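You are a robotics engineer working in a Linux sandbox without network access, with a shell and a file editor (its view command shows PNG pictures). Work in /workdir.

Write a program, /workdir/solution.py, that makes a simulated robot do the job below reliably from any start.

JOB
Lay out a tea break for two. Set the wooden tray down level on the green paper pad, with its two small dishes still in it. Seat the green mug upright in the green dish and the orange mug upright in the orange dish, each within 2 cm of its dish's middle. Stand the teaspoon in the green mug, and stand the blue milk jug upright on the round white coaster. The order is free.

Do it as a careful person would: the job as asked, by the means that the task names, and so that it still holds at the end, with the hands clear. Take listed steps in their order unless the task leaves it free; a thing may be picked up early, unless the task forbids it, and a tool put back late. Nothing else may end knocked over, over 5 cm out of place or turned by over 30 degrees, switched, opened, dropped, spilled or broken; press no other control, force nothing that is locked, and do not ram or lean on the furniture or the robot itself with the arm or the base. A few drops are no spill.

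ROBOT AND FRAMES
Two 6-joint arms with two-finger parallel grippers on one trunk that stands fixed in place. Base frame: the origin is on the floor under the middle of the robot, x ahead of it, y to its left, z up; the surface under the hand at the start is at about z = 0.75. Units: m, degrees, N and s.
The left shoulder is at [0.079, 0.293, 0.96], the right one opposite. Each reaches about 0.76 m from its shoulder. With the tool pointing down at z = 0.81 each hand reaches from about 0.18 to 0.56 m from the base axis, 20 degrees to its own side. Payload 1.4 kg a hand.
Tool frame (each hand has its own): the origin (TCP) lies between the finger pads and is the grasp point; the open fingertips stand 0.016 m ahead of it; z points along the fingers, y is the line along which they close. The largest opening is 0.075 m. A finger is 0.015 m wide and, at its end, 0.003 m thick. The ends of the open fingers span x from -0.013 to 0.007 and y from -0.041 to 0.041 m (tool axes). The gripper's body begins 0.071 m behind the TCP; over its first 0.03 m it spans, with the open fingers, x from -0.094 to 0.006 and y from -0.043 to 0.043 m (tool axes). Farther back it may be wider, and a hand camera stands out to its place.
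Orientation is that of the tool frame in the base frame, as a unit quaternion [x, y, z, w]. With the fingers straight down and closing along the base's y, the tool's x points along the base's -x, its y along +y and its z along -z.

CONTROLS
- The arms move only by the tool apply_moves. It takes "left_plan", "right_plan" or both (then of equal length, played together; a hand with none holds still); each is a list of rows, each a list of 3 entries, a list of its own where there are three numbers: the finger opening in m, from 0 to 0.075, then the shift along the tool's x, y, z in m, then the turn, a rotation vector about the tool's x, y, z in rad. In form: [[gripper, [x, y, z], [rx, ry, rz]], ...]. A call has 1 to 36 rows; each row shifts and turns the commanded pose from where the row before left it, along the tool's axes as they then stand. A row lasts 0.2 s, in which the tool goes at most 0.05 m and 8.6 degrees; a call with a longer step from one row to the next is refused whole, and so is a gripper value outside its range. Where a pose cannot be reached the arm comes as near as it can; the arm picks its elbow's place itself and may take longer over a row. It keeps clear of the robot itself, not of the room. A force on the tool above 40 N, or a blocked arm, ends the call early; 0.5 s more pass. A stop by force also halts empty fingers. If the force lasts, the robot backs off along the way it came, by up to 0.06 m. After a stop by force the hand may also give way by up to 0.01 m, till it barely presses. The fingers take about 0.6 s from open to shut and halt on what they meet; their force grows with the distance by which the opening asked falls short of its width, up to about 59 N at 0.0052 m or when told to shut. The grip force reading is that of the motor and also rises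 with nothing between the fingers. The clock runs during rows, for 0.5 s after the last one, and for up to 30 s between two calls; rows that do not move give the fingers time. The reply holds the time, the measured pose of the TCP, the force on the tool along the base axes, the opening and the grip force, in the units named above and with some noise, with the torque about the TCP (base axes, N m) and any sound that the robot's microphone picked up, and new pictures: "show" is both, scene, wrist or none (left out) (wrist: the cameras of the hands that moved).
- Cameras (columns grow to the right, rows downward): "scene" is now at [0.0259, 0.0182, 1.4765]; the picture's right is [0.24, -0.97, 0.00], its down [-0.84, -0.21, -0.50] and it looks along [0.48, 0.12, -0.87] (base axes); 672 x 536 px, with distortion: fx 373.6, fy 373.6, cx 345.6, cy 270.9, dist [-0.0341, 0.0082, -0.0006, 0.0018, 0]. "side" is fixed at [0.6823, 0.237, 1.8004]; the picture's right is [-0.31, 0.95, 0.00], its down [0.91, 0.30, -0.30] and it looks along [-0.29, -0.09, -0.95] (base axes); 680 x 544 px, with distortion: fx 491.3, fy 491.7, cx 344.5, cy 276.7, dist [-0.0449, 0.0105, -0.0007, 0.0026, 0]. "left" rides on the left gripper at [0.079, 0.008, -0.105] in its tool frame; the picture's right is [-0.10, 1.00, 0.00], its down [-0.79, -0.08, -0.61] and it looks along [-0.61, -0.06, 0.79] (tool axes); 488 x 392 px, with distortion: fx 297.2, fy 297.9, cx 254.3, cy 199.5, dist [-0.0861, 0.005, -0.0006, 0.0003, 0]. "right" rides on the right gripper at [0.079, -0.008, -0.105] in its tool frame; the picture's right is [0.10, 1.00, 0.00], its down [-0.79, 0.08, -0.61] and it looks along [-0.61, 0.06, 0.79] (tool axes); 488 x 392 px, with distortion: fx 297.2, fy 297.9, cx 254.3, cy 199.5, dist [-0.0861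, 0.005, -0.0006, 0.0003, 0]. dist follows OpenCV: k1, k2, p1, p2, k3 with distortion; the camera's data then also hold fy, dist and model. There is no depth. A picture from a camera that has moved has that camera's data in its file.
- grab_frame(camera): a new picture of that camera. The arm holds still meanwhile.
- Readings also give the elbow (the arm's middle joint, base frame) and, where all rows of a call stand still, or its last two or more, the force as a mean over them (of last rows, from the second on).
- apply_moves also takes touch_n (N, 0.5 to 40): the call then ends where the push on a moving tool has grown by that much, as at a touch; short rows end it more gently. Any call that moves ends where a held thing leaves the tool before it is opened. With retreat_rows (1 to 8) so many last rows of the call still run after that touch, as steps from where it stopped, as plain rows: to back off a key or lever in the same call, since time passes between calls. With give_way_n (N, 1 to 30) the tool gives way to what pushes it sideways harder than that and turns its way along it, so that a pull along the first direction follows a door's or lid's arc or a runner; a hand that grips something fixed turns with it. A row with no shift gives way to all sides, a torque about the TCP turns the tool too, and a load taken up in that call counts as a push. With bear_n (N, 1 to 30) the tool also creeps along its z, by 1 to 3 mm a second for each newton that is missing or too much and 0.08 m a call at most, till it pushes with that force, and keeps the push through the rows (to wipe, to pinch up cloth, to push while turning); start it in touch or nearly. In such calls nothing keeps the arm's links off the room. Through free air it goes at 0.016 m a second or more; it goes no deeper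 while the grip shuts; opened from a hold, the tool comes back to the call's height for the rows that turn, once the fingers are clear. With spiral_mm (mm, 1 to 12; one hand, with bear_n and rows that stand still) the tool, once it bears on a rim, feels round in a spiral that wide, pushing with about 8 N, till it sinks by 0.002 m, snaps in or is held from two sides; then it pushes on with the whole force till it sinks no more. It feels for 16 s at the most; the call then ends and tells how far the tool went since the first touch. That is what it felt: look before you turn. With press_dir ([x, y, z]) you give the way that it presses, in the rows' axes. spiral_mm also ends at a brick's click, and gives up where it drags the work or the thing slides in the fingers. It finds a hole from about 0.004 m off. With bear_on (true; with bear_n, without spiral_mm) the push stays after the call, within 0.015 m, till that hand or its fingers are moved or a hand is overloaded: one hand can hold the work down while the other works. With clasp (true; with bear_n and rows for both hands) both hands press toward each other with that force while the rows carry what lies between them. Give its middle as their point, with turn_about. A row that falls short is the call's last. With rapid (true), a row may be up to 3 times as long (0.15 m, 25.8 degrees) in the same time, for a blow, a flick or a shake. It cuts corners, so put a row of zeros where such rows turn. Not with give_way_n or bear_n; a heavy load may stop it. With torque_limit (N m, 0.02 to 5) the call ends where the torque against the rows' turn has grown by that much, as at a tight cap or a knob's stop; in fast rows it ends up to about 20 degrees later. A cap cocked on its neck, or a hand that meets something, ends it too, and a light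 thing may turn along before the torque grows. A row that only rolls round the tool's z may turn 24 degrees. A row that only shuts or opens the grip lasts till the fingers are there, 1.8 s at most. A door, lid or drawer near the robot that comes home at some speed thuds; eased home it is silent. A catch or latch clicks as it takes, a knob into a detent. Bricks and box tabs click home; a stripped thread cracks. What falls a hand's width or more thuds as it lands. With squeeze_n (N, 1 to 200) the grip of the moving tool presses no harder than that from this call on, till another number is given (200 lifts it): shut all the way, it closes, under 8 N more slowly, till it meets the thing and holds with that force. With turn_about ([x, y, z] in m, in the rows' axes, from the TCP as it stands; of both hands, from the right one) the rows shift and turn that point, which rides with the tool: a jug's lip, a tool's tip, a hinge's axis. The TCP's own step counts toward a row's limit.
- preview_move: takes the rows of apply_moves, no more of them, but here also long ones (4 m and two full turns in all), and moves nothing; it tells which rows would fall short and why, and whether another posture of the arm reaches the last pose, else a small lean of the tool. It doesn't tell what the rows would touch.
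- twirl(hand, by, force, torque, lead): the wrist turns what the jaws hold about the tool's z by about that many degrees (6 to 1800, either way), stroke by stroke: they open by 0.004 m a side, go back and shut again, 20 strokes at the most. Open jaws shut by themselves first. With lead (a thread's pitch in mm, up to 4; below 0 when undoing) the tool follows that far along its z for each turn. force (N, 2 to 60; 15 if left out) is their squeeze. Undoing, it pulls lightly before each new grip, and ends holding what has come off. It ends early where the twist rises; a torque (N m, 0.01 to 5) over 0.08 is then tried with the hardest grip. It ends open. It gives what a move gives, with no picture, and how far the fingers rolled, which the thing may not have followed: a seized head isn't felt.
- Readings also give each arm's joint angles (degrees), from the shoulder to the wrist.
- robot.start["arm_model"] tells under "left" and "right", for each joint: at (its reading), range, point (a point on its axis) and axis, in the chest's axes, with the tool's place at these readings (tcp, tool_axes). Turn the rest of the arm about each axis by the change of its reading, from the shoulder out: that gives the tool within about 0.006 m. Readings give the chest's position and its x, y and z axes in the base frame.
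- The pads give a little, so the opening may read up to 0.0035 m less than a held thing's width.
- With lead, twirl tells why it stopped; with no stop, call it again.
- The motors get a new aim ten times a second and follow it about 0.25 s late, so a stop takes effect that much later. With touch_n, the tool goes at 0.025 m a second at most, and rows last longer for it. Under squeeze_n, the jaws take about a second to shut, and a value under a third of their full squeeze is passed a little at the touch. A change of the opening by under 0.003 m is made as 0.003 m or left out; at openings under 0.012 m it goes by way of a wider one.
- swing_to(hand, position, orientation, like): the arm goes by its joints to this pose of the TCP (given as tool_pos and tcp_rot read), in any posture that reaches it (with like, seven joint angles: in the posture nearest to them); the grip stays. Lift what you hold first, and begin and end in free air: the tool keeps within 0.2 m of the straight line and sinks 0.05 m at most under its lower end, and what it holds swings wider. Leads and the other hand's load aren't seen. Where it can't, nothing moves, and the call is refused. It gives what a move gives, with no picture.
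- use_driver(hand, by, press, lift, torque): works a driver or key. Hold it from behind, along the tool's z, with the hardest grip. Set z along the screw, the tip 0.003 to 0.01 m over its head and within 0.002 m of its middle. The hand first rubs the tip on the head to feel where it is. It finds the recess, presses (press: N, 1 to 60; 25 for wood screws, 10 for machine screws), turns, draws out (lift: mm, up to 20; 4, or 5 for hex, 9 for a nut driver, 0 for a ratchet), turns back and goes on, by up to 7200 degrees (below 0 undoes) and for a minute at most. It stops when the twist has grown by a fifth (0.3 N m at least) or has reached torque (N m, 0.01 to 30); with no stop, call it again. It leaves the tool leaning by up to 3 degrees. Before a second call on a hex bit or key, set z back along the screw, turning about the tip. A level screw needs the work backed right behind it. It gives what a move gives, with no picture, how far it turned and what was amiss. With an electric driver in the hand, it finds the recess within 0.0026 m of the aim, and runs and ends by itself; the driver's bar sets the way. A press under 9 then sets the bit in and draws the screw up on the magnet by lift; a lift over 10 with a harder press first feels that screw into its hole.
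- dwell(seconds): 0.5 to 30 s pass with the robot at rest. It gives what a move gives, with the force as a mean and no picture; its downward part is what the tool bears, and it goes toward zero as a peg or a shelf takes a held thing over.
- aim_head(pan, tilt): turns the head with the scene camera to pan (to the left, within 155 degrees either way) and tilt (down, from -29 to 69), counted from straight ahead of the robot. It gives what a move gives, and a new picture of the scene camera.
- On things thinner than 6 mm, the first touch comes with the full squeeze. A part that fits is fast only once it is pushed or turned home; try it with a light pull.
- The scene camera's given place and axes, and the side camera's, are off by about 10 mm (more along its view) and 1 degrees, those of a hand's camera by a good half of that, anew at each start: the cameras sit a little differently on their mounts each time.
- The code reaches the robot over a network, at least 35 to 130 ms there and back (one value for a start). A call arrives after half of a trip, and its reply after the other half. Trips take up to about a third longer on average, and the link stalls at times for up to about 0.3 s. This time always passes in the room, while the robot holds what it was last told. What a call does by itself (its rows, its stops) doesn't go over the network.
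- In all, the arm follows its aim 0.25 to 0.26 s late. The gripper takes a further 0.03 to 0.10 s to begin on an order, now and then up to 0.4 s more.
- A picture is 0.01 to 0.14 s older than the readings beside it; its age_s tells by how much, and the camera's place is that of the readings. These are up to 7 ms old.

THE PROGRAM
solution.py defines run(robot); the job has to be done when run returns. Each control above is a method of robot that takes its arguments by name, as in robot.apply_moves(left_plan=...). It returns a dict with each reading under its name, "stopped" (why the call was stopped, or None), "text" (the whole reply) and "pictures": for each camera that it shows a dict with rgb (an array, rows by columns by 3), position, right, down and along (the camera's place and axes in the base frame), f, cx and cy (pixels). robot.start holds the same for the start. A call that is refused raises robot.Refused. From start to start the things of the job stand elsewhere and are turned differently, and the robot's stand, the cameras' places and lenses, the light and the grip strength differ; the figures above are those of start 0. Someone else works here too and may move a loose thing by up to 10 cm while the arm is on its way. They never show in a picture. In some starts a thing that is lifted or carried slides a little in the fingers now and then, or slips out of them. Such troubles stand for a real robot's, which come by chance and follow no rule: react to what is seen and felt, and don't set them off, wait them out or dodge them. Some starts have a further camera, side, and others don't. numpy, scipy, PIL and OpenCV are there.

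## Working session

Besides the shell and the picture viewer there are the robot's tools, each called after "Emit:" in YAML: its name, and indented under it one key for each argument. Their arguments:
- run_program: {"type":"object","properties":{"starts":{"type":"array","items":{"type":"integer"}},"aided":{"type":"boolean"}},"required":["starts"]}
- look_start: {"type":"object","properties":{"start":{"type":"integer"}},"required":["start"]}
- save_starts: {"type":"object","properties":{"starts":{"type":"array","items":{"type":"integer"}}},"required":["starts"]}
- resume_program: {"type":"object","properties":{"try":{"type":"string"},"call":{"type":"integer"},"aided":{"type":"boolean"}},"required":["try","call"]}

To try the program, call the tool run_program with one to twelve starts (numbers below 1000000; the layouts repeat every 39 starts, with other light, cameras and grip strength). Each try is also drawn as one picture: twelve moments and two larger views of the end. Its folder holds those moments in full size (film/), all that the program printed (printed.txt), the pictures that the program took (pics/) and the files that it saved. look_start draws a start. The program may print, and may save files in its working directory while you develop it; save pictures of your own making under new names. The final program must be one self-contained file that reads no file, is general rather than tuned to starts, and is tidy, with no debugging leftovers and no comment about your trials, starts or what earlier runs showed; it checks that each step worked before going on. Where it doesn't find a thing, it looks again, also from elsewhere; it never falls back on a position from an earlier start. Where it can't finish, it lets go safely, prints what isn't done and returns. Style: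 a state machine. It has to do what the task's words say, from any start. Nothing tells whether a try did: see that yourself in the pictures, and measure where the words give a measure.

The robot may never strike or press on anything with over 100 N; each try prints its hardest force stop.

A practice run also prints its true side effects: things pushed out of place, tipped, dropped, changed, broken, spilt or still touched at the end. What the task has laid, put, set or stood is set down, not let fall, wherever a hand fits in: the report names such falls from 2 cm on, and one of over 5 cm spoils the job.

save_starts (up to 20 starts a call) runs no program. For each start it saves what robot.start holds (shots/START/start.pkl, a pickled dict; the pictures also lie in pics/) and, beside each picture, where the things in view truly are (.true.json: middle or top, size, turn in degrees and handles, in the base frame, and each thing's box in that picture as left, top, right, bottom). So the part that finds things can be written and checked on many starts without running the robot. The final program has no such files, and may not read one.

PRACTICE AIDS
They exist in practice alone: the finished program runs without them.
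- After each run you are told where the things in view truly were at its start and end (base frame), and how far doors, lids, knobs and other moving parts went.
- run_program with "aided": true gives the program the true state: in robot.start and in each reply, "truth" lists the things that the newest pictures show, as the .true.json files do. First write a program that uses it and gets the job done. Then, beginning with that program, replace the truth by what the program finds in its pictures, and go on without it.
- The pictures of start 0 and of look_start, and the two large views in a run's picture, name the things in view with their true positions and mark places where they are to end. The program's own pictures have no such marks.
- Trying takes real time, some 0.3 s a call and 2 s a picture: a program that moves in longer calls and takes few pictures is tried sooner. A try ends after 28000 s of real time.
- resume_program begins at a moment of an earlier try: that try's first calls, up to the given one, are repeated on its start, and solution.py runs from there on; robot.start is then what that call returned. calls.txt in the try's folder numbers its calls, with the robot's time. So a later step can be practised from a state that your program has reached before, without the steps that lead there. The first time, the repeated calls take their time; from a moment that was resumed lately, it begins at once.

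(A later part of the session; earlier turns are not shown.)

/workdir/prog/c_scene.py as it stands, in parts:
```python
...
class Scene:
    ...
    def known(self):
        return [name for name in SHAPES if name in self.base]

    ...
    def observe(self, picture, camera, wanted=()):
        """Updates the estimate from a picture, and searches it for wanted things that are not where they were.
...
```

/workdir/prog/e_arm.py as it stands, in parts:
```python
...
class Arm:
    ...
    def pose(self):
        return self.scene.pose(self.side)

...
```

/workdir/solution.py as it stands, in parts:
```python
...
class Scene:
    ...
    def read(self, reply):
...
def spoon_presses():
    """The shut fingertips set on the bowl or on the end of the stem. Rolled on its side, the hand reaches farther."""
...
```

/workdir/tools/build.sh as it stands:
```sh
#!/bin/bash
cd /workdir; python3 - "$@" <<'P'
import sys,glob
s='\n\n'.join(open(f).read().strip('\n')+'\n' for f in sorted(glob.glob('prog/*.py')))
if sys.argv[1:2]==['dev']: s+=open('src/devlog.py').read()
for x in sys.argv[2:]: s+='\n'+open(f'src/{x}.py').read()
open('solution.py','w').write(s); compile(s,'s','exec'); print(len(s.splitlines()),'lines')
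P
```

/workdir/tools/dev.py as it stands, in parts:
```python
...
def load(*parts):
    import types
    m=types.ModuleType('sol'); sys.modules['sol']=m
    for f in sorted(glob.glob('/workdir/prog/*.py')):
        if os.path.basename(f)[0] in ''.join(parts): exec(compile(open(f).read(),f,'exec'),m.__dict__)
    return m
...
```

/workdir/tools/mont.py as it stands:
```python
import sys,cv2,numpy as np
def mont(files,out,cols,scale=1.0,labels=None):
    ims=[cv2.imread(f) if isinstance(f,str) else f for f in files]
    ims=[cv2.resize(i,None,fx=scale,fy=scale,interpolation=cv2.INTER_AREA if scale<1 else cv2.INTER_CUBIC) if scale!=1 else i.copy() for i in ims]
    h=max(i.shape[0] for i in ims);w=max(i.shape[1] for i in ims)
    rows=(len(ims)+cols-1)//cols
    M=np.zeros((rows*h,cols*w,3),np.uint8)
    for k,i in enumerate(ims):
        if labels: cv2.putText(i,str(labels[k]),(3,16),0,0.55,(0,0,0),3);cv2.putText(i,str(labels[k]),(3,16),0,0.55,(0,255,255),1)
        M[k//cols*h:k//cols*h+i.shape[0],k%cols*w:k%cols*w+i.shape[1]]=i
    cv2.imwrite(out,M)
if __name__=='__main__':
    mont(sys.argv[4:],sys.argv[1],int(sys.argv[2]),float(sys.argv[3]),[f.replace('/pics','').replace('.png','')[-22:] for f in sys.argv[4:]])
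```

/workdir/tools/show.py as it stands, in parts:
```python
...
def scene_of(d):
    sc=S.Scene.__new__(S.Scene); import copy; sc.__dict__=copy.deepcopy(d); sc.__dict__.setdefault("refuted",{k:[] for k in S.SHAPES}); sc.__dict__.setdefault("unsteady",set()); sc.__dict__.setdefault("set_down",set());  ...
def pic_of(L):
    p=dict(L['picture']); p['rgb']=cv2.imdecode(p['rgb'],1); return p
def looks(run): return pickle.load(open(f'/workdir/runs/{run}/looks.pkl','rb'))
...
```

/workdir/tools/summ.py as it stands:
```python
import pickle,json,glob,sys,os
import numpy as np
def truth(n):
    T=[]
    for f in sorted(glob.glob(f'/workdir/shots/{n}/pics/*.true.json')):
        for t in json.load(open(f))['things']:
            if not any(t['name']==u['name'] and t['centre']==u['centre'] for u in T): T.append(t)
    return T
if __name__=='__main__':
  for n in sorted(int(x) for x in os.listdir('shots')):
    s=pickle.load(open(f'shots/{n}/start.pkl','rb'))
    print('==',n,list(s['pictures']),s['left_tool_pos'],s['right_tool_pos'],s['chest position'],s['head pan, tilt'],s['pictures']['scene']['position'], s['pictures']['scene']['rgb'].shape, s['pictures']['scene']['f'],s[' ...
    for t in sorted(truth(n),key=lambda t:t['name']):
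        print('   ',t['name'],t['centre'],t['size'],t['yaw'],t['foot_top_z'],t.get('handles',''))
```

```bash
cd /workdir; cat tools/dev.py; ls /tmp/prog_pretidy; mkdir -p /tmp/cmp; cat > /tmp/cmp/neutral.py <<'P'
import sys,types,glob,copy,time
sys.path.insert(0,'/workdir/tools')
import numpy as np
def mod(d,name):
    m=types.ModuleType(name); sys.modules[name]=m
    exec('\n\n'.join(open(f).read() for f in sorted(glob.glob(d+'/*.py'))),m.__dict__); return m
A=mod('/tmp/prog_pretidy','A'); B=mod('/workdir/prog','B')
def same(a,b):
    if isinstance(a,(list,tuple)): return len(a)==len(b) and all(same(x,y) for x,y in zip(a,b))
    if isinstance(a,dict): return set(a)==set(b) and all(same(a[k],b[k]) for k in a)
    if isinstance(a,np.ndarray): return a.shape==np.shape(b) and np.allclose(a,b,atol=1e-9)
    if hasattr(a,'__dataclass_fields__'): return all(same(getattr(a,k),getattr(b,k)) for k in a.__dataclass_fields__ if hasattr(b,k))
    if isinstance(a,float): return abs(a-b)<1e-9
    return a==b
for k in sorted(set(A.__dict__)|set(B.__dict__)):
    if k.isupper():
        if k not in A.__dict__ or k not in B.__dict__: print('only in','A' if k in A.__dict__ else 'B',k)
        elif not same(A.__dict__[k],B.__dict__[k]): print('DIFF',k)
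print('presses',same(A.spoon_presses(),B.spoon_presses()))
for f,a in (('can_faces',()),('finger_pieces',(.03,)),('palm_pieces',(.03,)),('arm_pieces',('left',np.array([10,20,60,30,10,5.]),.03))):
    print(f,same(getattr(A,f)(*a),getattr(B,f)(*a)))
P
OMP_NUM_THREADS=1 python3 /tmp/cmp/neutral.py
cat > /tmp/cmp/unused.py <<'P'
import ast,re,collections
src=open('/workdir/solution.py').read(); t=ast.parse(src)
used=collections.Counter(n.id for n in ast.walk(t) if isinstance(n,ast.Name) and isinstance(n.ctx,ast.Load))
attr=collections.Counter(n.attr for n in ast.walk(t) if isinstance(n,ast.Attribute) and isinstance(n.ctx,ast.Load))
for n in t.body:
    names=[]
    if isinstance(n,(ast.Import,ast.ImportFrom)): names=[a.asname or a.name for a in n.names]
    elif isinstance(n,(ast.FunctionDef,ast.ClassDef)): names=[n.name]
    elif isinstance(n,ast.Assign): names=[x.id for tt in n.targets for x in ast.walk(tt) if isinstance(x,ast.Name)]
    for x in names:
        if not used[x]: print('unused',x)
    if isinstance(n,ast.ClassDef):
        for m in n.body:
            if isinstance(m,ast.FunctionDef) and not attr[m.name] and m.name!='__init__': print('unused method',n.name,m.name)
for n in ast.walk(t):
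    if isinstance(n,ast.Attribute) and isinstance(n.ctx,ast.Store) and not attr[n.attr]: print('unused attr',n.attr)
    if isinstance(n,ast.FunctionDef):
        st={x.id for x in ast.walk(n) if isinstance(x,ast.Name) and isinstance(x.ctx,ast.Store)}|{a.arg for a in n.args.args}
        ld={x.id for x in ast.walk(n) if isinstance(x,ast.Name) and isinstance(x.ctx,ast.Load)}
        if st-ld-{'_','self'}: print('unused local',n.name,st-ld-{'_'})
import builtins,symtable
top={x for x in symtable.symtable(src,'s','exec').get_identifiers() if symtable.symtable(src,'s','exec').lookup(x).is_assigned() or symtable.symtable(src,'s','exec').lookup(x).is_imported()}
def walk(tb):
    for s in tb.get_symbols():
        if s.is_global() and s.get_name() not in top and not hasattr(builtins,s.get_name()): print('undefined',tb.get_name(),s.get_name())
    for c in tb.get_children(): walk(c)
walk(symtable.symtable(src,'s','exec'))
P
python3 /tmp/cmp/unused.py
```

```text
import sys,pickle,json,glob,os,time
sys.path[:0]=['/workdir/tools']
import numpy as np,cv2
from mont import mont
from summ import truth
np.set_printoptions(precision=4,suppress=True,linewidth=200)
def load(*parts):
    import types
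    m=types.ModuleType('sol'); sys.modules['sol']=m
    for f in sorted(glob.glob('/workdir/prog/*.py')):
        if os.path.basename(f)[0] in ''.join(parts): exec(compile(open(f).read(),f,'exec'),m.__dict__)
    return m
def true_poses(S,T,prev=None):
    """truth list -> {name: pose}; mugs and dishes are told apart by side (or by nearness to prev)."""
    out={}; tr=[t for t in T if 'tray' in t['name']]; ty=tr[0]['yaw']+90 if tr else 0
    for keys,nm,off,dy in ((('green mug','orange mug'),'mug',.0187,0),(('green dish','orange dish'),'dish',0,90),(('jug',),'jug',.0185,0),(('pad',),'pad',0,0),(('tray',),'tray',0,90),(('coaster',),'coaster',0,0),(('spoon',),'teaspoon',-.048,0)):
        c=sorted([t for t in T if nm in t['name']],key=lambda t:-(S.turn('z',-ty)[:3,:3]@t['centre'])[1])
        P=[S.shift(*t['centre'][:2],t['foot_top_z'][0])@S.turn('z',t['yaw']+dy)@S.shift(-off) for t in c]
        if prev and len(keys)==2:
            if len(P)==1: keys=[min(keys,key=lambda k:S.distance(prev[k],P[0]))]
            elif len(P)==2 and sum(S.distance(prev[k],p) for k,p in zip(keys,P))>sum(S.distance(prev[k],p) for k,p in zip(keys,P[::-1])): P=P[::-1]
        out.update(zip(keys,P))
    return out
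def draw(S,sc,pic,camera,scale=1,names=None):
    v=S.View(pic); im=cv2.resize(pic['rgb'][...,::-1].copy(),None,fx=scale,fy=scale,interpolation=cv2.INTER_CUBIC)
    L=sc.layers(camera,names or sc.known()); layer,behind,X,n=v.trace(L,3)
    for a,l in zip(v.pixels(X),layer):
        cv2.circle(im,tuple(np.round((a+.5)*scale-.5).astype(int)),0 if scale<1.5 else 1,(0,0,255) if L[l-1][0] in sc.missing else (255,0,255),-1)
    return im
def errs(S,sc,W):
    out={}
    for k in sc.known():
        if k in W:
            T=sc.pose(k); dy=S.wrap(S.yaw_of(T)-S.yaw_of(W[k]))
            if k in('tray','pad'): dy=(dy+90)%180-90
            if 'dish' in k or k=='coaster': dy=0
            out[k]=np.r_[(T-W[k])[:3,3]*1000,dy]
    return out
a_geometry.py
b_things.py
c_scene.py
d_planner.py
e_arm.py
f_job.py
only in B MUG_HANDLE
only in A ROUND
only in B TIP_LEAD
presses True
can_faces True
finger_pieces True
palm_pieces True
arm_pieces True
unused run
```

```bash
cd /workdir; sed -i "s#glob.glob('/workdir/prog/\*.py')#glob.glob(os.environ.get('PROG','/workdir/prog')+'/*.py')#" tools/dev.py
export OMP_NUM_THREADS=1
( PROG=/tmp/prog_pretidy python3 tools/testplan.py 0 3 6 10 14 21 27 30 36 38 | sed 's/ [0-9]*s$//' > /tmp/cmp/planA.txt; PROG=/tmp/prog_pretidy python3 tools/testroute.py 0 6 21 36 | sed 's/ [0-9.]*s//g' > /tmp/cmp/routeA.txt ) &
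( python3 tools/testplan.py 0 3 6 10 14 21 27 30 36 38 | sed 's/ [0-9]*s$//' > /tmp/cmp/planB.txt;  python3 tools/testroute.py 0 6 21 36 | sed 's/ [0-9.]*s//g' > /tmp/cmp/routeB.txt ) & wait
diff /tmp/cmp/planA.txt /tmp/cmp/planB.txt && echo plan same; diff /tmp/cmp/routeA.txt /tmp/cmp/routeB.txt && echo route same; head -3 /tmp/cmp/planB.txt /tmp/cmp/routeB.txt; cat tools/show.py | head -40
```

```text
plan same
route same
==> /tmp/cmp/planB.txt <==
0 tra l 2.9 40/0>40 @[-82 -12] | gre l 0.2 10/0>10 | ora r 0.4 10/0>10 | jug l 0.2 55/0>55 | spo r 2.9 10/0>86
3 tra r 4.7 45/0>45 @[-35 -97] | gre l 0.4 10/0>10 | ora r 0.3 10/0>10 | jug l 5.8 80/0>80 | spo r 1.0 30/0>55
6 tra l 1.8 20/0>20 @[-82   0] | gre l 0.2 0/0>0 | ora l 0.3 10/0>10 | jug l 0.6 65/0>65 | spo* r 1.5 30/0>30 | spo r 0.5 0/0>85

==> /tmp/cmp/routeB.txt <==
0 gre len311 mean41 max62 tilt0 room15 | ora len164 mean49 max62 tilt0 room15 | jug len263 mean25 max30 tilt0 room19
6 gre len213 mean48 max62 tilt0 room18 | ora len261 mean42 max62 tilt0 room14 | jug len229 mean25 max29 tilt0 room19
21 gre len237 mean51 max62 tilt0 room18 | ora len188 mean46 max62 tilt0 room12 | jug len164 mean25 max30 tilt0 room19
from dev import *
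S=load('abc')
def scene_of(d):
    sc=S.Scene.__new__(S.Scene); import copy; sc.__dict__=copy.deepcopy(d); sc.__dict__.setdefault("refuted",{k:[] for k in S.SHAPES}); sc.__dict__.setdefault("unsteady",set()); sc.__dict__.setdefault("set_down",set()); sc.__dict__.setdefault("casts",{k:[] for k in ("scene","side","left","right")}); return sc
def pic_of(L):
    p=dict(L['picture']); p['rgb']=cv2.imdecode(p['rgb'],1); return p
def looks(run): return pickle.load(open(f'/workdir/runs/{run}/looks.pkl','rb'))
if __name__=='__main__':
    ims=[];lab=[]; redo='-r' in sys.argv; raw='-n' in sys.argv
    for a in sys.argv[1:]:
        if a[0]=='-': continue
        if '_' in a: LK=looks(a); continue
        L=LK[int(a)]; p=pic_of(L); sc=scene_of(L['before' if redo else 'after'])
        if redo: print(a,sorted(sc.observe(p,L['camera'],L['wanted'])))
        im=p['rgb'][...,::-1].copy() if raw else draw(S,sc,p,L['camera'],1)
        if L['camera']=='scene' and '-f' not in sys.argv:
            c=S.View(p).pixels((np.linalg.inv(sc.pose('scene camera'))@sc.pose('tray'))[:3,3]); im=draw(S,sc,p,'scene',2.5) if not raw else cv2.resize(im,None,fx=2.5,fy=2.5)
            im=cv2.getRectSubPix(im,(488,392),tuple(c*2.5))
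        ims.append(cv2.resize(im,(488,392))); lab.append(a)
    mont(ims,'out/m1.png',min(4,len(ims)),1,lab)
```

```bash
cd /workdir; cat > /tmp/cmp/scene.py <<'P'
import sys; sys.path.insert(0,'/workdir/tools')
from show import *
out={}
for run in ('020_start40','020_start69','015_start36'):
    LK=looks(run)
    for i in list(range(0,len(LK),3)):
        L=LK[i]; sc=scene_of(L['before']); shown=sc.observe(pic_of(L),L['camera'],L['wanted'])
        out[run,i]=(sorted(shown),{k:sc.pose(k) for k in sc.known()})
pickle.dump(out,open(sys.argv[1],'wb'))
P
export OMP_NUM_THREADS=1
PROG=/tmp/prog_pretidy python3 /tmp/cmp/scene.py /tmp/cmp/sA.pkl & python3 /tmp/cmp/scene.py /tmp/cmp/sB.pkl & wait
python3 - <<'P'
import pickle,numpy as np
A,B=(pickle.load(open(f'/tmp/cmp/s{x}.pkl','rb')) for x in 'AB')
n=0
for k in A:
    d=max([abs(A[k][1][t]-B[k][1][t]).max() for t in A[k][1] if t in B[k][1]],default=0)
    if A[k][0]!=B[k][0] or d>1e-4: print(k,A[k][0]==B[k][0],d); n+=1
print(len(A),'looks',n,'differ')
P
```

```text
85 looks 0 differ
```

```bash
cd /workdir; cp -r prog /tmp/prog_tidy; tools/build.sh dev
```

```text
1922 lines
```

Emit:
run_program:
  starts: [1014,1019,1020,1021,1023,1024,1025,1026,1027,1028,1029,1031]

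```text
start 1014: the program ran to its end; ended at 244 s after 124 calls; force stops 0; side effects: none; picture: runs/022_start1014/film.png
truly, at the start (base frame, m): finished work tray middle [0.65, 0.05, 0.765], turned -90.0 degrees; paper pad middle [0.423, 0.06, 0.753], turned -90.0 degrees; mug middle [0.429, 0.388, 0.797], turned -90.0 degrees; clay trinket dish middle [0.635, 0.094, 0.764], turned -90.0 degrees; mug middle [0.356, -0.135, 0.797], turned -90.0 degrees; clay trinket dish middle [0.665, 0.006, 0.764], turned -90.0 degrees; teaspoon middle [0.53, -0.13, 0.757], turned -45.0 degrees; milk jug middle [0.587, 0.527, 0.8], turned 33.0 degrees; coaster blank middle [0.725, 0.304, 0.752], turned 23.0 degrees
truly, at the end (base frame, m): finished work tray middle [0.426, 0.063, 0.772], turned -90.0 degrees; paper pad middle [0.422, 0.06, 0.753], turned -90.0 degrees; mug middle [0.398, 0.111, 0.827], turned 170.0 degrees; clay trinket dish middle [0.412, 0.106, 0.771], turned -90.0 degrees; mug middle [0.431, 0.01, 0.827], turned -150.0 degrees; clay trinket dish middle [0.442, 0.019, 0.771], turned -90.0 degrees; teaspoon middle [0.435, 0.117, 0.851], turned -156.0 degrees; milk jug middle [0.739, 0.309, 0.805], turned 20.0 degrees; coaster blank middle [0.725, 0.304, 0.752], turned 23.0 degrees
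tries {'tray': 1, 'green mug': 1, 'orange mug': 1, 'jug': 1, 'spoon': 1} stops 0 t 244.2

start 1019: the program ran to its end; ended at 366 s after 193 calls; force stops 0; side effects: none; picture: runs/022_start1019/film.png
truly, at the start (base frame, m): finished work tray middle [0.684, 0.0, 0.765], turned -90.0 degrees; paper pad middle [0.457, 0.01, 0.753], turned -90.0 degrees; mug middle [0.348, 0.198, 0.797], turned -90.0 degrees; clay trinket dish middle [0.669, 0.044, 0.764], turned -90.0 degrees; mug middle [0.52, -0.17, 0.797], turned -90.0 degrees; clay trinket dish middle [0.699, -0.044, 0.764], turned -90.0 degrees; teaspoon middle [0.666, -0.306, 0.757], turned 178.0 degrees; milk jug middle [0.471, 0.364, 0.8], turned 41.0 degrees; coaster blank middle [0.776, 0.414, 0.752], turned 2.0 degrees
truly, at the end (base frame, m): finished work tray middle [0.463, 0.017, 0.772], turned -89.0 degrees; paper pad middle [0.456, 0.01, 0.753], turned -90.0 degrees; mug middle [0.45, 0.076, 0.827], turned 81.0 degrees; clay trinket dish middle [0.448, 0.061, 0.771], turned -90.0 degrees; mug middle [0.497, -0.024, 0.827], turned 8.0 degrees; clay trinket dish middle [0.479, -0.026, 0.771], turned -90.0 degrees; teaspoon middle [0.469, 0.063, 0.851], turned -173.0 degrees; milk jug middle [0.796, 0.415, 0.805], turned 0.0 degrees; coaster blank middle [0.776, 0.414, 0.752], turned 2.0 degrees
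tries {'tray': 3, 'green mug': 1, 'orange mug': 1, 'jug': 1, 'spoon': 2} stops 0 t 365.8

start 1020: the program ran to its end; ended at 292 s after 165 calls; force stops 0; side effects: none; picture: runs/022_start1020/film.png
truly, at the start (base frame, m): finished work tray middle [0.65, 0.168, 0.765], turned -90.0 degrees; paper pad middle [0.391, 0.205, 0.753], turned 99.0 degrees; mug middle [0.385, 0.43, 0.797], turned -90.0 degrees; clay trinket dish middle [0.635, 0.212, 0.764], turned -90.0 degrees; mug middle [0.357, -0.102, 0.797], turned -90.0 degrees; clay trinket dish middle [0.665, 0.124, 0.764], turned -90.0 degrees; teaspoon middle [0.613, -0.16, 0.757], turned 156.0 degrees; milk jug middle [0.563, 0.556, 0.8], turned 82.0 degrees; coaster blank middle [0.759, 0.425, 0.752], turned -82.0 degrees
truly, at the end (base frame, m): finished work tray middle [0.393, 0.204, 0.772], turned -84.0 degrees; paper pad middle [0.391, 0.205, 0.753], turned 99.0 degrees; mug middle [0.359, 0.246, 0.827], turned 178.0 degrees; clay trinket dish middle [0.372, 0.246, 0.771], turned -84.0 degrees; mug middle [0.428, 0.157, 0.827], turned -16.0 degrees; clay trinket dish middle [0.411, 0.162, 0.771], turned -84.0 degrees; teaspoon middle [0.393, 0.26, 0.851], turned -144.0 degrees; milk jug middle [0.777, 0.434, 0.805], turned 31.0 degrees; coaster blank middle [0.759, 0.425, 0.752], turned -82.0 degrees
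tries {'tray': 1, 'green mug': 1, 'orange mug': 1, 'jug': 1, 'spoon': 2} stops 0 t 292.1

start 1021: the program ran to its end; ended at 295 s after 160 calls; force stops 0; side effects: none; picture: runs/022_start1021/film.png
truly, at the start (base frame, m): finished work tray middle [0.68, 0.0, 0.765], turned -90.0 degrees; paper pad middle [0.442, -0.001, 0.753], turned 176.0 degrees; mug middle [0.487, 0.342, 0.797], turned -90.0 degrees; clay trinket dish middle [0.665, 0.044, 0.764], turned -90.0 degrees; mug middle [0.488, -0.258, 0.797], turned -90.0 degrees; clay trinket dish middle [0.695, -0.044, 0.764], turned -90.0 degrees; teaspoon middle [0.644, -0.222, 0.757], turned -164.0 degrees; milk jug middle [0.616, 0.314, 0.8], turned 87.0 degrees; coaster blank middle [0.78, 0.267, 0.752], turned -24.0 degrees
truly, at the end (base frame, m): finished work tray middle [0.437, 0.0, 0.772], turned -95.0 degrees; paper pad middle [0.442, -0.001, 0.753], turned 175.0 degrees; mug middle [0.409, 0.046, 0.827], turned 174.0 degrees; clay trinket dish middle [0.424, 0.045, 0.771], turned -95.0 degrees; mug middle [0.461, -0.053, 0.827], turned -31.0 degrees; clay trinket dish middle [0.446, -0.045, 0.771], turned -95.0 degrees; teaspoon middle [0.447, 0.05, 0.85], turned -168.0 degrees; milk jug middle [0.793, 0.277, 0.805], turned 26.0 degrees; coaster blank middle [0.78, 0.267, 0.752], turned -24.0 degrees
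tries {'tray': 1, 'green mug': 1, 'orange mug': 1, 'jug': 1, 'spoon': 2} stops 0 t 294.5

start 1023: the program ran to its end; ended at 291 s after 147 calls; force stops 0; side effects: none; picture: runs/022_start1023/film.png
truly, at the start (base frame, m): finished work tray middle [0.508, -0.412, 0.765], turned -135.0 degrees; paper pad middle [0.354, -0.244, 0.753], turned -135.0 degrees; mug middle [0.506, -0.008, 0.797], turned -135.0 degrees; clay trinket dish middle [0.528, -0.37, 0.764], turned -135.0 degrees; mug middle [0.233, -0.378, 0.797], turned -135.0 degrees; clay trinket dish middle [0.487, -0.453, 0.764], turned -135.0 degrees; teaspoon middle [0.254, -0.549, 0.757], turned 54.0 degrees; milk jug middle [0.641, -0.155, 0.8], turned -1.0 degrees; coaster blank middle [0.793, -0.353, 0.752], turned -160.0 degrees
truly, at the end (base frame, m): finished work tray middle [0.358, -0.242, 0.772], turned -135.0 degrees; paper pad middle [0.352, -0.242, 0.753], turned -135.0 degrees; mug middle [0.373, -0.188, 0.827], turned 125.0 degrees; clay trinket dish middle [0.379, -0.2, 0.771], turned -135.0 degrees; mug middle [0.349, -0.292, 0.827], turned -36.0 degrees; clay trinket dish middle [0.338, -0.285, 0.771], turned -135.0 degrees; teaspoon middle [0.402, -0.212, 0.85], turned 140.0 degrees; milk jug middle [0.817, -0.349, 0.805], turned 6.0 degrees; coaster blank middle [0.793, -0.353, 0.752], turned -160.0 degrees
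tries {'tray': 1, 'green mug': 1, 'orange mug': 2, 'jug': 1, 'spoon': 2} stops 0 t 290.5

start 1024: the program ran to its end; ended at 434 s after 206 calls; force stops 0; side effects: none; picture: runs/022_start1024/film.png
truly, at the start (base frame, m): finished work tray middle [0.72, -0.05, 0.765], turned -90.0 degrees; paper pad middle [0.399, -0.057, 0.753], turned 22.0 degrees; mug middle [0.495, 0.339, 0.797], turned -90.0 degrees; clay trinket dish middle [0.705, -0.006, 0.764], turned -90.0 degrees; mug middle [0.438, -0.331, 0.797], turned -90.0 degrees; clay trinket dish middle [0.735, -0.094, 0.764], turned -90.0 degrees; teaspoon middle [0.642, -0.398, 0.757], turned -48.0 degrees; milk jug middle [0.668, 0.386, 0.8], turned 57.0 degrees; coaster blank middle [0.626, 0.201, 0.752], turned 70.0 degrees
truly, at the end (base frame, m): finished work tray middle [0.414, -0.051, 0.772], turned -66.0 degrees; paper pad middle [0.399, -0.057, 0.753], turned 22.0 degrees; mug middle [0.37, -0.02, 0.827], turned -166.0 degrees; clay trinket dish middle [0.383, -0.017, 0.771], turned -66.0 degrees; mug middle [0.463, -0.089, 0.827], turned -16.0 degrees; clay trinket dish middle [0.446, -0.085, 0.771], turned -66.0 degrees; teaspoon middle [0.448, -0.093, 0.844], turned 100.0 degrees; milk jug middle [0.643, 0.204, 0.805], turned 9.0 degrees; coaster blank middle [0.626, 0.201, 0.752], turned 70.0 degrees
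Not done: the spoon is not in its place at the green mug (not found: spoon).
tries {'tray': 1, 'green mug': 1, 'orange mug': 1, 'jug': 1, 'spoon': 3} stops 2 t 433.7

start 1025: the program ran to its end; ended at 344 s after 172 calls; force stops 0; side effects: none; picture: runs/022_start1025/film.png
truly, at the start (base frame, m): finished work tray middle [0.55, 0.292, 0.765], turned -90.0 degrees; paper pad middle [0.323, 0.302, 0.753], turned -90.0 degrees; mug middle [0.2, 0.562, 0.797], turned -90.0 degrees; clay trinket dish middle [0.535, 0.336, 0.764], turned -90.0 degrees; mug middle [0.262, 0.125, 0.797], turned -90.0 degrees; clay trinket dish middle [0.565, 0.248, 0.764], turned -90.0 degrees; teaspoon middle [0.619, 0.014, 0.757], turned -154.0 degrees; milk jug middle [0.462, 0.552, 0.8], turned 124.0 degrees; coaster blank middle [0.663, 0.456, 0.752], turned 5.0 degrees
truly, at the end (base frame, m): finished work tray middle [0.324, 0.303, 0.772], turned -90.0 degrees; paper pad middle [0.322, 0.302, 0.753], turned -90.0 degrees; mug middle [0.307, 0.361, 0.827], turned 95.0 degrees; clay trinket dish middle [0.31, 0.348, 0.771], turned -91.0 degrees; mug middle [0.341, 0.248, 0.827], turned -82.0 degrees; clay trinket dish middle [0.338, 0.259, 0.771], turned -90.0 degrees; teaspoon middle [0.322, 0.356, 0.849], turned -125.0 degrees; milk jug middle [0.651, 0.46, 0.805], turned 174.0 degrees; coaster blank middle [0.663, 0.456, 0.752], turned 5.0 degrees
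tries {'tray': 1, 'green mug': 2, 'orange mug': 1, 'jug': 1, 'spoon': 2} stops 0 t 343.6

start 1026: the program ran to its end; ended at 486 s after 243 calls; force stops 0; side effects: none; picture: runs/022_start1026/film.png
truly, at the start (base frame, m): finished work tray middle [0.6, -0.162, 0.765], turned -90.0 degrees; paper pad middle [0.355, -0.164, 0.753], turned 88.0 degrees; mug middle [0.373, 0.062, 0.797], turned -90.0 degrees; clay trinket dish middle [0.585, -0.118, 0.764], turned -90.0 degrees; mug middle [0.396, -0.552, 0.797], turned -90.0 degrees; clay trinket dish middle [0.615, -0.206, 0.764], turned -90.0 degrees; teaspoon middle [0.602, -0.447, 0.757], turned -111.0 degrees; milk jug middle [0.555, 0.07, 0.8], turned -166.0 degrees; coaster blank middle [0.673, 0.205, 0.752], turned 124.0 degrees
truly, at the end (base frame, m): finished work tray middle [0.354, -0.16, 0.772], turned -90.0 degrees; paper pad middle [0.355, -0.164, 0.753], turned 88.0 degrees; mug middle [0.327, -0.112, 0.827], turned 169.0 degrees; clay trinket dish middle [0.339, -0.117, 0.771], turned -90.0 degrees; mug middle [0.38, -0.216, 0.827], turned -56.0 degrees; clay trinket dish middle [0.369, -0.204, 0.771], turned -90.0 degrees; teaspoon middle [0.364, -0.109, 0.85], turned -153.0 degrees; milk jug middle [0.657, 0.204, 0.805], turned 178.0 degrees; coaster blank middle [0.673, 0.205, 0.752], turned 124.0 degrees
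tries {'tray': 1, 'green mug': 1, 'orange mug': 2, 'jug': 1, 'spoon': 6} stops 1 t 485.6

start 1027: the program ran to its end; ended at 1458 s after 682 calls; force stops 0; side effects: none; picture: runs/022_start1027/film.png
truly, at the start (base frame, m): finished work tray middle [0.65, 0.06, 0.765], turned -90.0 degrees; paper pad middle [0.433, 0.023, 0.753], turned -1.0 degrees; mug middle [0.394, 0.429, 0.797], turned -90.0 degrees; clay trinket dish middle [0.635, 0.104, 0.764], turned -90.0 degrees; mug middle [0.36, -0.261, 0.797], turned -90.0 degrees; clay trinket dish middle [0.665, 0.016, 0.764], turned -90.0 degrees; teaspoon middle [0.671, -0.221, 0.757], turned 142.0 degrees; milk jug middle [0.551, 0.296, 0.8], turned 0.0 degrees; coaster blank middle [0.649, 0.445, 0.752], turned -163.0 degrees
truly, at the end (base frame, m): finished work tray middle [0.434, 0.02, 0.772], turned -90.0 degrees; paper pad middle [0.433, 0.023, 0.753], turned -1.0 degrees; mug middle [0.371, 0.434, 0.797], turned 124.0 degrees; clay trinket dish middle [0.419, 0.063, 0.771], turned -86.0 degrees; mug middle [0.464, -0.028, 0.827], turned -2.0 degrees; clay trinket dish middle [0.447, -0.025, 0.771], turned -93.0 degrees; teaspoon middle [0.369, 0.399, 0.821], turned 59.0 degrees; milk jug middle [0.669, 0.447, 0.805], turned 6.0 degrees; coaster blank middle [0.649, 0.445, 0.752], turned -163.0 degrees
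Not done: the green mug is not in its place at the green dish (it did not come to rest there).
tries {'tray': 10, 'green mug': 14, 'orange mug': 3, 'jug': 1, 'spoon': 3} stops 1 t 1458.0

start 1028: the program ran to its end; ended at 383 s after 194 calls; force stops 0; side effects: none; picture: runs/022_start1028/film.png
truly, at the start (base frame, m): finished work tray middle [0.685, -0.1, 0.765], turned -90.0 degrees; paper pad middle [0.36, -0.066, 0.753], turned 103.0 degrees; mug middle [0.373, 0.153, 0.797], turned -90.0 degrees; clay trinket dish middle [0.67, -0.056, 0.764], turned -90.0 degrees; mug middle [0.498, -0.279, 0.797], turned -90.0 degrees; clay trinket dish middle [0.7, -0.144, 0.764], turned -90.0 degrees; teaspoon middle [0.643, -0.405, 0.757], turned -11.0 degrees; milk jug middle [0.593, 0.294, 0.8], turned 107.0 degrees; coaster blank middle [0.749, 0.267, 0.752], turned -6.0 degrees
truly, at the end (base frame, m): finished work tray middle [0.385, -0.056, 0.772], turned -77.0 degrees; paper pad middle [0.36, -0.066, 0.753], turned 103.0 degrees; mug middle [0.347, -0.023, 0.827], turned -173.0 degrees; clay trinket dish middle [0.361, -0.017, 0.771], turned -77.0 degrees; mug middle [0.424, -0.101, 0.827], turned -18.0 degrees; clay trinket dish middle [0.409, -0.096, 0.771], turned -77.0 degrees; teaspoon middle [0.386, -0.039, 0.854], turned 138.0 degrees; milk jug middle [0.735, 0.278, 0.805], turned 164.0 degrees; coaster blank middle [0.749, 0.267, 0.752], turned -6.0 degrees
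tries {'tray': 4, 'green mug': 1, 'orange mug': 2, 'jug': 1, 'spoon': 1} stops 0 t 383.0

start 1029: the program ran to its end; ended at 244 s after 125 calls; force stops 0; side effects: none; picture: runs/022_start1029/film.png
truly, at the start (base frame, m): finished work tray middle [0.65, -0.098, 0.765], turned -90.0 degrees; paper pad middle [0.417, -0.066, 0.753], turned 178.0 degrees; mug middle [0.436, 0.277, 0.797], turned -90.0 degrees; clay trinket dish middle [0.635, -0.054, 0.764], turned -90.0 degrees; mug middle [0.343, -0.496, 0.797], turned -90.0 degrees; clay trinket dish middle [0.665, -0.142, 0.764], turned -90.0 degrees; teaspoon middle [0.577, -0.409, 0.757], turned 76.0 degrees; milk jug middle [0.652, 0.324, 0.8], turned 44.0 degrees; coaster blank middle [0.612, 0.173, 0.752], turned -153.0 degrees
truly, at the end (base frame, m): finished work tray middle [0.419, -0.068, 0.772], turned -92.0 degrees; paper pad middle [0.417, -0.066, 0.753], turned 178.0 degrees; mug middle [0.387, -0.023, 0.827], turned 177.0 degrees; clay trinket dish middle [0.404, -0.023, 0.771], turned -92.0 degrees; mug middle [0.447, -0.118, 0.827], turned -23.0 degrees; clay trinket dish middle [0.431, -0.112, 0.771], turned -92.0 degrees; teaspoon middle [0.426, -0.025, 0.85], turned 180.0 degrees; milk jug middle [0.625, 0.177, 0.805], turned 8.0 degrees; coaster blank middle [0.612, 0.173, 0.752], turned -153.0 degrees
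tries {'tray': 1, 'green mug': 1, 'orange mug': 1, 'jug': 1, 'spoon': 1} stops 0 t 244.1

start 1031: the program ran to its end; ended at 335 s after 167 calls; force stops 0; side effects: none; picture: runs/022_start1031/film.png
truly, at the start (base frame, m): finished work tray middle [0.7, -0.019, 0.765], turned -90.0 degrees; paper pad middle [0.471, 0.005, 0.753], turned -169.0 degrees; mug middle [0.443, 0.291, 0.797], turned -90.0 degrees; clay trinket dish middle [0.685, 0.025, 0.764], turned -90.0 degrees; mug middle [0.421, -0.307, 0.797], turned -90.0 degrees; clay trinket dish middle [0.715, -0.063, 0.764], turned -90.0 degrees; teaspoon middle [0.672, -0.262, 0.757], turned -149.0 degrees; milk jug middle [0.551, 0.284, 0.8], turned -97.0 degrees; coaster blank middle [0.716, 0.403, 0.752], turned -90.0 degrees
truly, at the end (base frame, m): finished work tray middle [0.464, 0.007, 0.772], turned -78.0 degrees; paper pad middle [0.471, 0.005, 0.753], turned -169.0 degrees; mug middle [0.424, 0.045, 0.827], turned -176.0 degrees; clay trinket dish middle [0.44, 0.046, 0.771], turned -78.0 degrees; mug middle [0.499, -0.043, 0.827], turned -40.0 degrees; clay trinket dish middle [0.488, -0.033, 0.771], turned -78.0 degrees; teaspoon middle [0.462, 0.043, 0.85], turned 175.0 degrees; milk jug middle [0.701, 0.398, 0.805], turned -163.0 degrees; coaster blank middle [0.716, 0.403, 0.752], turned -90.0 degrees
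tries {'tray': 2, 'green mug': 1, 'orange mug': 1, 'jug': 1, 'spoon': 3} stops 0 t 335.4
```

```bash
cd /workdir; cat tools/nt.sh tools/bo.sh; grep -n "spoon" runs/022_start1024/notes.txt | head -5; awk '/spoon/{f=1} f' runs/022_start1024/notes.txt | grep -v "^  L[0-9]*.. *$" | cut -c1-170 | tail -60
```

```text
#!/bin/bash
# nt.sh RUN [pattern-to-start] [states]
awk -v p="${2:-begin}" '$0~p{on=1} on' /workdir/runs/$1/notes.txt | awk '/^  L/{printf "%s", $0; next} /^(survey|carry|set_down)/{printf " |%s",substr($1,1,3); next} {printf "\n%s",$0}' | sed 's/  */ /g; s/\[ /[/g; s/ t0\/0//g; s/ y0//g' | sed -n "2,$((${3:-20}+1))p" | cut -c1-${4:-420}; echo
#!/bin/bash
# the looks before each back_off / recover / search / staged move
for r in "$@"; do echo "== $r"; awk '/^  L/{n++; l=$0; next} /^(back_off|recover|search)|STOPPED|REFUSED/{print prev " >>" l " >> " $0; l=""} /^[a-z]/{prev=$1}' /workdir/runs/$r/notes.txt | sed 's/  */ /g; s/\[ /[/g; s/ t0\/0//g; s/ y0//g' | cut -c1-${W:-230} | head -${N:-14}; done
2:  L0sc MISSING ['coaster', 'green mug', 'jug', 'orange mug', 'spoon']
75:approach c101 t188 spoon r [ 251 -520 1023] gap26.7 cost0.8 tilt29
78:grasp c105 t195 spoon r [ 580 -360  803] gap33.6 off[ -1   1 -40   1   0   0]
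80:  L47ri MISSING ['spoon']
81:back_off c109 t200 spoon r [ 594 -375  768] gap33.6 off[-2  4  0 -1 -1  0]
  L0sc MISSING ['coaster', 'green mug', 'jug', 'orange mug', 'spoon']
survey c1 t0 
  L1sc MISSING []
approach c4 t12 tray r [ 249 -520 1020] gap75.0 cost4.8 tilt40
grasp c8 t26 tray r [ 641 -159  807] gap30.3 off[ -4  -2 -38   0   0   0]
lift c11 t31 tray r [ 661 -157  776] gap5.7 off[0 0 0 0 0 0]
carry c13 t35 tray r [ 664 -156  810] gap5.7
set_down c18 t44 tray r [ 388 -170  814] gap5.7
let_go c22 t51 tray r [ 398 -166  784] gap5.7 off[13  5  4]
survey c26 t57 
approach c28 t63 green mug l [ 250  522 1017] gap75.0 cost0.3 tilt10
grasp c32 t70 green mug l [465 356 871] gap39.9 off[  1   0 -39   0   0   0]
lift c35 t76 green mug l [468 363 831] gap6.9 off[0 0 0 0 0 0]
carry c37 t79 green mug l [464 362 861] gap6.9
set_down c42 t87 green mug l [387  11 894] gap6.6
let_go c45 t93 green mug l [390  11 864] gap6.6 off[ 1 -1  2]
survey c49 t99 
approach c51 t105 orange mug r [ 248 -523 1021] gap25.5 cost0.3 tilt10
grasp c55 t112 orange mug r [ 390 -331  873] gap39.6 off[ -1   2 -41   0   0   0]
lift c58 t118 orange mug r [ 391 -338  832] gap6.6 off[0 0 0 0 0 0]
carry c60 t120 orange mug r [ 391 -339  864] gap6.6
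set_down c65 t128 orange mug r [ 444 -130  892] gap6.6
let_go c70 t135 orange mug r [ 444 -131  863] gap6.6 off[ 0 -1  0]
survey c74 t141 
approach c76 t147 jug l [ 249  520 1020] gap26.7 cost0.2 tilt50
grasp c80 t155 jug l [642 336 860] gap75.0 off[ -3   0 -41   0   0   0]
lift c83 t160 jug l [668 354 832] gap60.6 off[0 0 0 0 0 0]
carry c85 t163 jug l [666 353 855] gap60.6
set_down c90 t169 jug l [630 184 863] gap60.6
let_go c95 t176 jug l [631 186 837] gap60.6 off[ 1 -1 -1]
survey c99 t182 
approach c101 t188 spoon r [ 251 -520 1023] gap26.7 cost0.8 tilt29
grasp c105 t195 spoon r [ 580 -360  803] gap33.6 off[ -1   1 -40   1   0   0]
  L47ri MISSING ['spoon']
back_off c109 t200 spoon r [ 594 -375  768] gap33.6 off[-2  4  0 -1 -1  0]
survey c112 t206 
  L48sc MISSING []
approach c114 t211 spoon r [ 249 -519 1022] gap33.6 cost1.4 tilt29
grasp c118 t219 spoon r [ 588 -368  806] gap33.6 off[ -5   2 -41   0   0   0]
lift c122 t228 spoon r [ 598 -381  765] gap7.2 off[ 1  0  0  0 -5  0]
carry c124 t231 spoon r [ 597 -381  802] gap7.2
   STOPPED 125 stopped in row 5 (right hand): the held thing left the tool; the comma
recover c125 t233 spoon r [ 599 -383  871] gap0.0
back_off c125 t233 spoon r [ 599 -383  871] gap0.0 off[-52   0 -90   0  -1   0]
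survey c128 t239 
approach c130 t244 spoon r [ 248 -520 1020] gap33.9 cost2.3 tilt19
grasp c134 t253 spoon r [ 572 -345  806] gap33.9 off[ -2   0 -40   0   0   0]
lift c140 t263 spoon r [ 580 -354  766] gap7.8 off[ 1  0  0  0 -5  0]
carry c142 t266 spoon r [ 578 -355  802] gap7.8
carry c146 t278 spoon r [ 378  -24 1026] gap1.2
   STOPPED 147 stopped in row 10 (right hand): the held thing left the tool; the comm
recover c147 t282 spoon* r [ 408  -96 1029] gap0.0
back_off c147 t282 spoon* r [ 408  -96 1029] gap0.0 off[-142   13 -220   30   50  -37]
survey c150 t288 
  L61sc MISSING ['spoon']
search c152 t295 
search c179 t364 
finish c206 t433 
```

```bash
cd /workdir; grep -v "^  L[0-9]*.. *$" runs/022_start1027/notes.txt | cut -c1-150 | head -150
```

```text
begin c0 t0 
  L0sc MISSING ['coaster', 'green mug', 'jug']
survey c1 t0 
  L1sc MISSING []
approach c4 t12 tray l [ 250  521 1018] gap74.9 cost2.7 tilt34
grasp c8 t28 tray l [573  85 810] gap30.1 off[ -3  -1 -41   0   0   0]
lift c11 t34 tray l [577  62 774] gap5.6 off[0 0 0 0 0 0]
carry c15 t40 tray l [577  62 807] gap5.6
set_down c20 t49 tray l [352  25 809] gap5.6
let_go c26 t57 tray l [354  24 783] gap5.6 off[0 0 2]
survey c30 t64 
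approach c32 t71 green mug l [ 250  519 1018] gap25.5 cost0.3 tilt10
grasp c36 t78 green mug l [358 438 871] gap39.5 off[  2  -2 -40   0   0   1]
lift c39 t83 green mug l [355 446 831] gap6.6 off[0 0 0 0 0 0]
set_down c41 t86 green mug* l [354 444 864] gap4.6
let_go c44 t90 green mug* l [357 449 848] gap4.6 off[0 0 0]
survey c48 t97 
approach c50 t102 green mug l [ 250  518 1021] gap24.8 cost0.2 tilt10
back_off c54 t108 green mug l [357 439 870] gap39.5 off[-41  30 -32   0   0   0]
survey c57 t116 
approach c59 t120 green mug l [ 251  518 1021] gap39.5 cost0.3 tilt0
grasp c63 t127 green mug l [464 413 872] gap39.5 off[  2  -1 -38   0   0   0]
lift c66 t133 green mug l [461 413 833] gap8.4 off[0 0 0 0 0 0]
carry c68 t136 green mug l [461 412 863] gap8.4
set_down c74 t152 green mug l [390  99 897] gap7.0
let_go c79 t159 green mug l [393 100 865] gap7.0 off[2 0 0]
survey c83 t165 
approach c85 t173 orange mug r [ 250 -520 1020] gap74.9 cost0.4 tilt9
grasp c89 t180 orange mug r [ 327 -249  872] gap39.9 off[  0   3 -40   1   0  -1]
lift c92 t186 orange mug r [ 327 -256  832] gap6.6 off[0 0 0 0 0 0]
carry c94 t188 orange mug r [ 325 -256  864] gap6.6
carry c97 t193 orange mug* r [443 -61 896] gap3.5
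set_down c100 t198 orange mug* r [ 432 -244  866] gap3.5
let_go c108 t210 orange mug* r [ 435 -248  859] gap3.5 off[-1 -2  1]
survey c112 t217 
approach c114 t222 green mug l [ 251  518 1018] gap26.9 cost0.5 tilt10
back_off c118 t232 green mug l [399 101 878] gap40.3 off[-22  -1 -36  -6   0 -36]
survey c121 t239 
  L49sc MISSING ['green dish']
search c123 t244 
  L59le MISSING []
approach c140 t283 green mug l [ 251  518 1017] gap40.3 cost0.8 tilt19
  L60le MISSING ['green mug']
back_off c142 t289 green mug l [461 177 937] gap40.3 off[ -11    0 -103    0    1    0]
survey c145 t296 
  L61sc MISSING ['green dish']
search c147 t302 
  L71le MISSING []
approach c164 t342 green mug l [ 252  519 1018] gap40.3 cost1.1 tilt9
back_off c166 t347 green mug l [476 130 945] gap40.3 off[ -18   77 -111   22    0 -119]
survey c169 t354 
  L73sc MISSING ['green dish']
search c171 t359 
  L75le MISSING []
approach c175 t367 green mug l [ 252  519 1018] gap40.3 cost1.2 tilt20
back_off c177 t372 green mug l [442 179 937] gap40.3 off[  15   -2 -112   -9    0  -25]
survey c180 t379 
  L77sc MISSING ['green dish']
search c182 t384 
  L87le MISSING []
approach c199 t424 green mug r [ 250 -519 1018] gap23.4 cost1.3 tilt20
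back_off c201 t430 green mug r [397  79 936] gap40.3 off[  22   19 -114   14    1   36]
survey c204 t436 
  L89sc MISSING ['green dish']
search c206 t443 
  L99le MISSING []
approach c223 t483 green mug l [ 253  519 1018] gap40.3 cost1.3 tilt19
  L100le MISSING ['green mug']
back_off c225 t488 green mug l [475 160 937] gap40.3 off[ -11    1 -102    0    0    0]
survey c228 t496 
  L101sc MISSING ['green dish']
search c230 t503 
  L111le MISSING []
approach c247 t544 green mug l [ 253  518 1018] gap40.3 cost1.4 tilt20
grasp c251 t551 green mug l [409 161 873] gap40.3 off[ -2  -3 -39   0   0   0]
  L114le MISSING ['green mug']
back_off c253 t554 green mug l [418 166 838] gap40.3 off[ 0 -1 -2  0  0  0]
survey c256 t562 
  L115sc MISSING ['green dish']
search c258 t567 
  L125le MISSING []
approach c275 t607 green mug l [ 253  520 1018] gap40.3 cost1.6 tilt10
  L126le MISSING ['green mug']
back_off c277 t614 green mug l [462 106 942] gap40.3 off[   5    1 -104    0    0    0]
survey c280 t621 
  L127sc MISSING ['green dish']
search c282 t629 
  L129le MISSING []
approach c286 t638 green mug r [ 250 -519 1020] gap40.3 cost1.8 tilt30
grasp c292 t649 green mug r [447 106 872] gap40.3 off[ -3   1 -40   0   0   0]
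  L133ri MISSING ['green mug']
back_off c294 t652 green mug r [466 111 835] gap40.3 off[-2  3  1 -1 -1  0]
survey c297 t659 
  L134sc MISSING ['green dish']
search c299 t665 
  L144le MISSING []
approach c316 t705 green mug l [ 253  517 1018] gap40.3 cost1.9 tilt9
  L145le MISSING ['green mug']
back_off c318 t709 green mug l [471 164 934] gap40.3 off[ -23  -17 -100    4   -7    1]
survey c321 t717 
  L146sc MISSING ['green dish']
search c323 t723 
  L156le MISSING []
approach c340 t763 green mug l [ 252  519 1017] gap40.3 cost2.0 tilt9
  L157le MISSING ['green mug']
back_off c342 t767 green mug l [484 133 944] gap40.3 off[   6   -2 -106    0    0    0]
survey c345 t775 
  L158sc MISSING ['green dish']
search c347 t781 
  L168le MISSING []
approach c364 t821 orange mug r [ 250 -519 1019] gap40.3 cost0.6 tilt19
grasp c368 t828 orange mug r [ 402 -230  868] gap40.3 off[  0   1 -40   0   0   0]
lift c371 t834 orange mug r [ 410 -240  830] gap6.6 off[0 0 0 0 0 0]
carry c373 t837 orange mug r [ 407 -241  861] gap6.6
set_down c378 t844 orange mug r [461   9 894] gap6.6
let_go c383 t852 orange mug r [461   8 861] gap6.3 off[-1 -1  0]
survey c387 t858 
  L179sc MISSING ['green dish']
search c389 t865 
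  L192sc MISSING []
approach c410 t916 jug l [ 251  518 1017] gap40.3 cost0.2 tilt50
grasp c416 t925 jug l [507 291 858] gap74.9 off[ -5  -1 -37   0   0   0]
lift c419 t931 jug l [532 297 832] gap61.6 off[0 0 0 0 0 0]
carry c421 t934 jug l [534 296 855] gap61.6
set_down c426 t939 jug l [648 445 864] gap61.6
let_go c429 t945 jug l [649 443 837] gap61.6 off[2 0 0]
survey c433 t952 
  L203sc MISSING ['green dish']
search c435 t957 
  L218sc MISSING []
approach c459 t1013 green mug* l [ 252  518 1017] gap74.9 cost2.5 tilt10
  L220le MISSING ['green mug']
back_off c463 t1021 green mug* l [455 170 875] gap39.9 off[ -4   0 -38   0   0   0]
survey c466 t1029 
  L221sc MISSING []
approach c468 t1034 green mug* l [ 251  517 1017] gap39.9 cost2.6 tilt10
back_off c470 t1041 green mug* l [392 121 959] gap39.9 off[ -58   44  -91  -21    1 -120]
survey c473 t1047 
approach c475 t1053 green mug* l [ 253  519 1018] gap39.9 cost1.8 tilt0
grasp c481 t1063 green mug* l [403 159 898] gap39.9 off[  0   0 -37   0   0   0]
back_off c483 t1066 green mug* l [403 159 862] gap39.9 off[-37 -57  -1   0   0 130]
survey c486 t1073 
approach c488 t1078 green mug* l [ 251  518 1019] gap39.9 cost2.8 tilt10
back_off c490 t1084 green mug* l [443 168 962] gap39.9 off[  -4  -73 -102  -22    1 -128]
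survey c493 t1090 
approach c495 t1096 green mug* l [ 249  517 1018] gap39.9 cost2.2 tilt0
grasp c499 t1104 green mug* l [393 141 899] gap39.9 off[  1  -2 -38   0   0   0]
back_off c501 t1107 green mug* l [393 142 862] gap39.9 off[-26 -66  -1   0   1 152]
survey c504 t1114 
approach c506 t1119 green mug* l [ 251  518 1018] gap39.9 cost2.5 tilt10
```

```bash
cd /workdir; sed -n 20,75p runs/022_start1027/notes.txt | cut -c1-120 | awk '/^  L/{printf "%s", $0; next} {printf "\n%s",$0}'; echo; OMP_NUM_THREADS=1 python3 tools/show.py 022_start1027 14 15 16 17 18 19 20 21 22 23 24 25
```

```text
  L11le 
survey c30 t64   L12sc 
approach c32 t71 green mug l [ 250  519 1018] gap25.5 cost0.3 tilt10  L13le   L14le 
grasp c36 t78 green mug l [358 438 871] gap39.5 off[  2  -2 -40   0   0   1]  L15le 
lift c39 t83 green mug l [355 446 831] gap6.6 off[0 0 0 0 0 0]  L16le 
set_down c41 t86 green mug* l [354 444 864] gap4.6  L17le 
let_go c44 t90 green mug* l [357 449 848] gap4.6 off[0 0 0]  L18le 
survey c48 t97   L19sc 
approach c50 t102 green mug l [ 250  518 1021] gap24.8 cost0.2 tilt10  L20le   L21le 
back_off c54 t108 green mug l [357 439 870] gap39.5 off[-41  30 -32   0   0   0]
survey c57 t116   L22sc 
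approach c59 t120 green mug l [ 251  518 1021] gap39.5 cost0.3 tilt0  L23le   L24le 
grasp c63 t127 green mug l [464 413 872] gap39.5 off[  2  -1 -38   0   0   0]  L25le 
lift c66 t133 green mug l [461 413 833] gap8.4 off[0 0 0 0 0 0]  L26le 
carry c68 t136 green mug l [461 412 863] gap8.4  L27sc   L28le   L29le 
set_down c74 t152 green mug l [390  99 897] gap7.0  L30le   L31le 
let_go c79 t159 green mug l [393 100 865] gap7.0 off[2 0 0]  L32le 
survey c83 t165   L33sc 
approach c85 t173 orange mug r [ 250 -520 1020] gap74.9 cost0.4 tilt9  L34ri   L35ri 
grasp c89 t180 orange mug r [ 327 -249  872] gap39.9 off[  0   3 -40   1   0  -1]  L36ri 
lift c92 t186 orange mug r [ 327 -256  832] gap6.6 off[0 0 0 0 0 0]  L37ri 
carry c94 t188 orange mug r [ 325 -256  864] gap6.6  L38sc   L39ri 
carry c97 t193 orange mug* r [443 -61 896] gap3.5  L40sc   L41ri 
set_down c100 t198 orange mug* r [ 432 -244  866] gap3.5  L42ri   L43ri 
```

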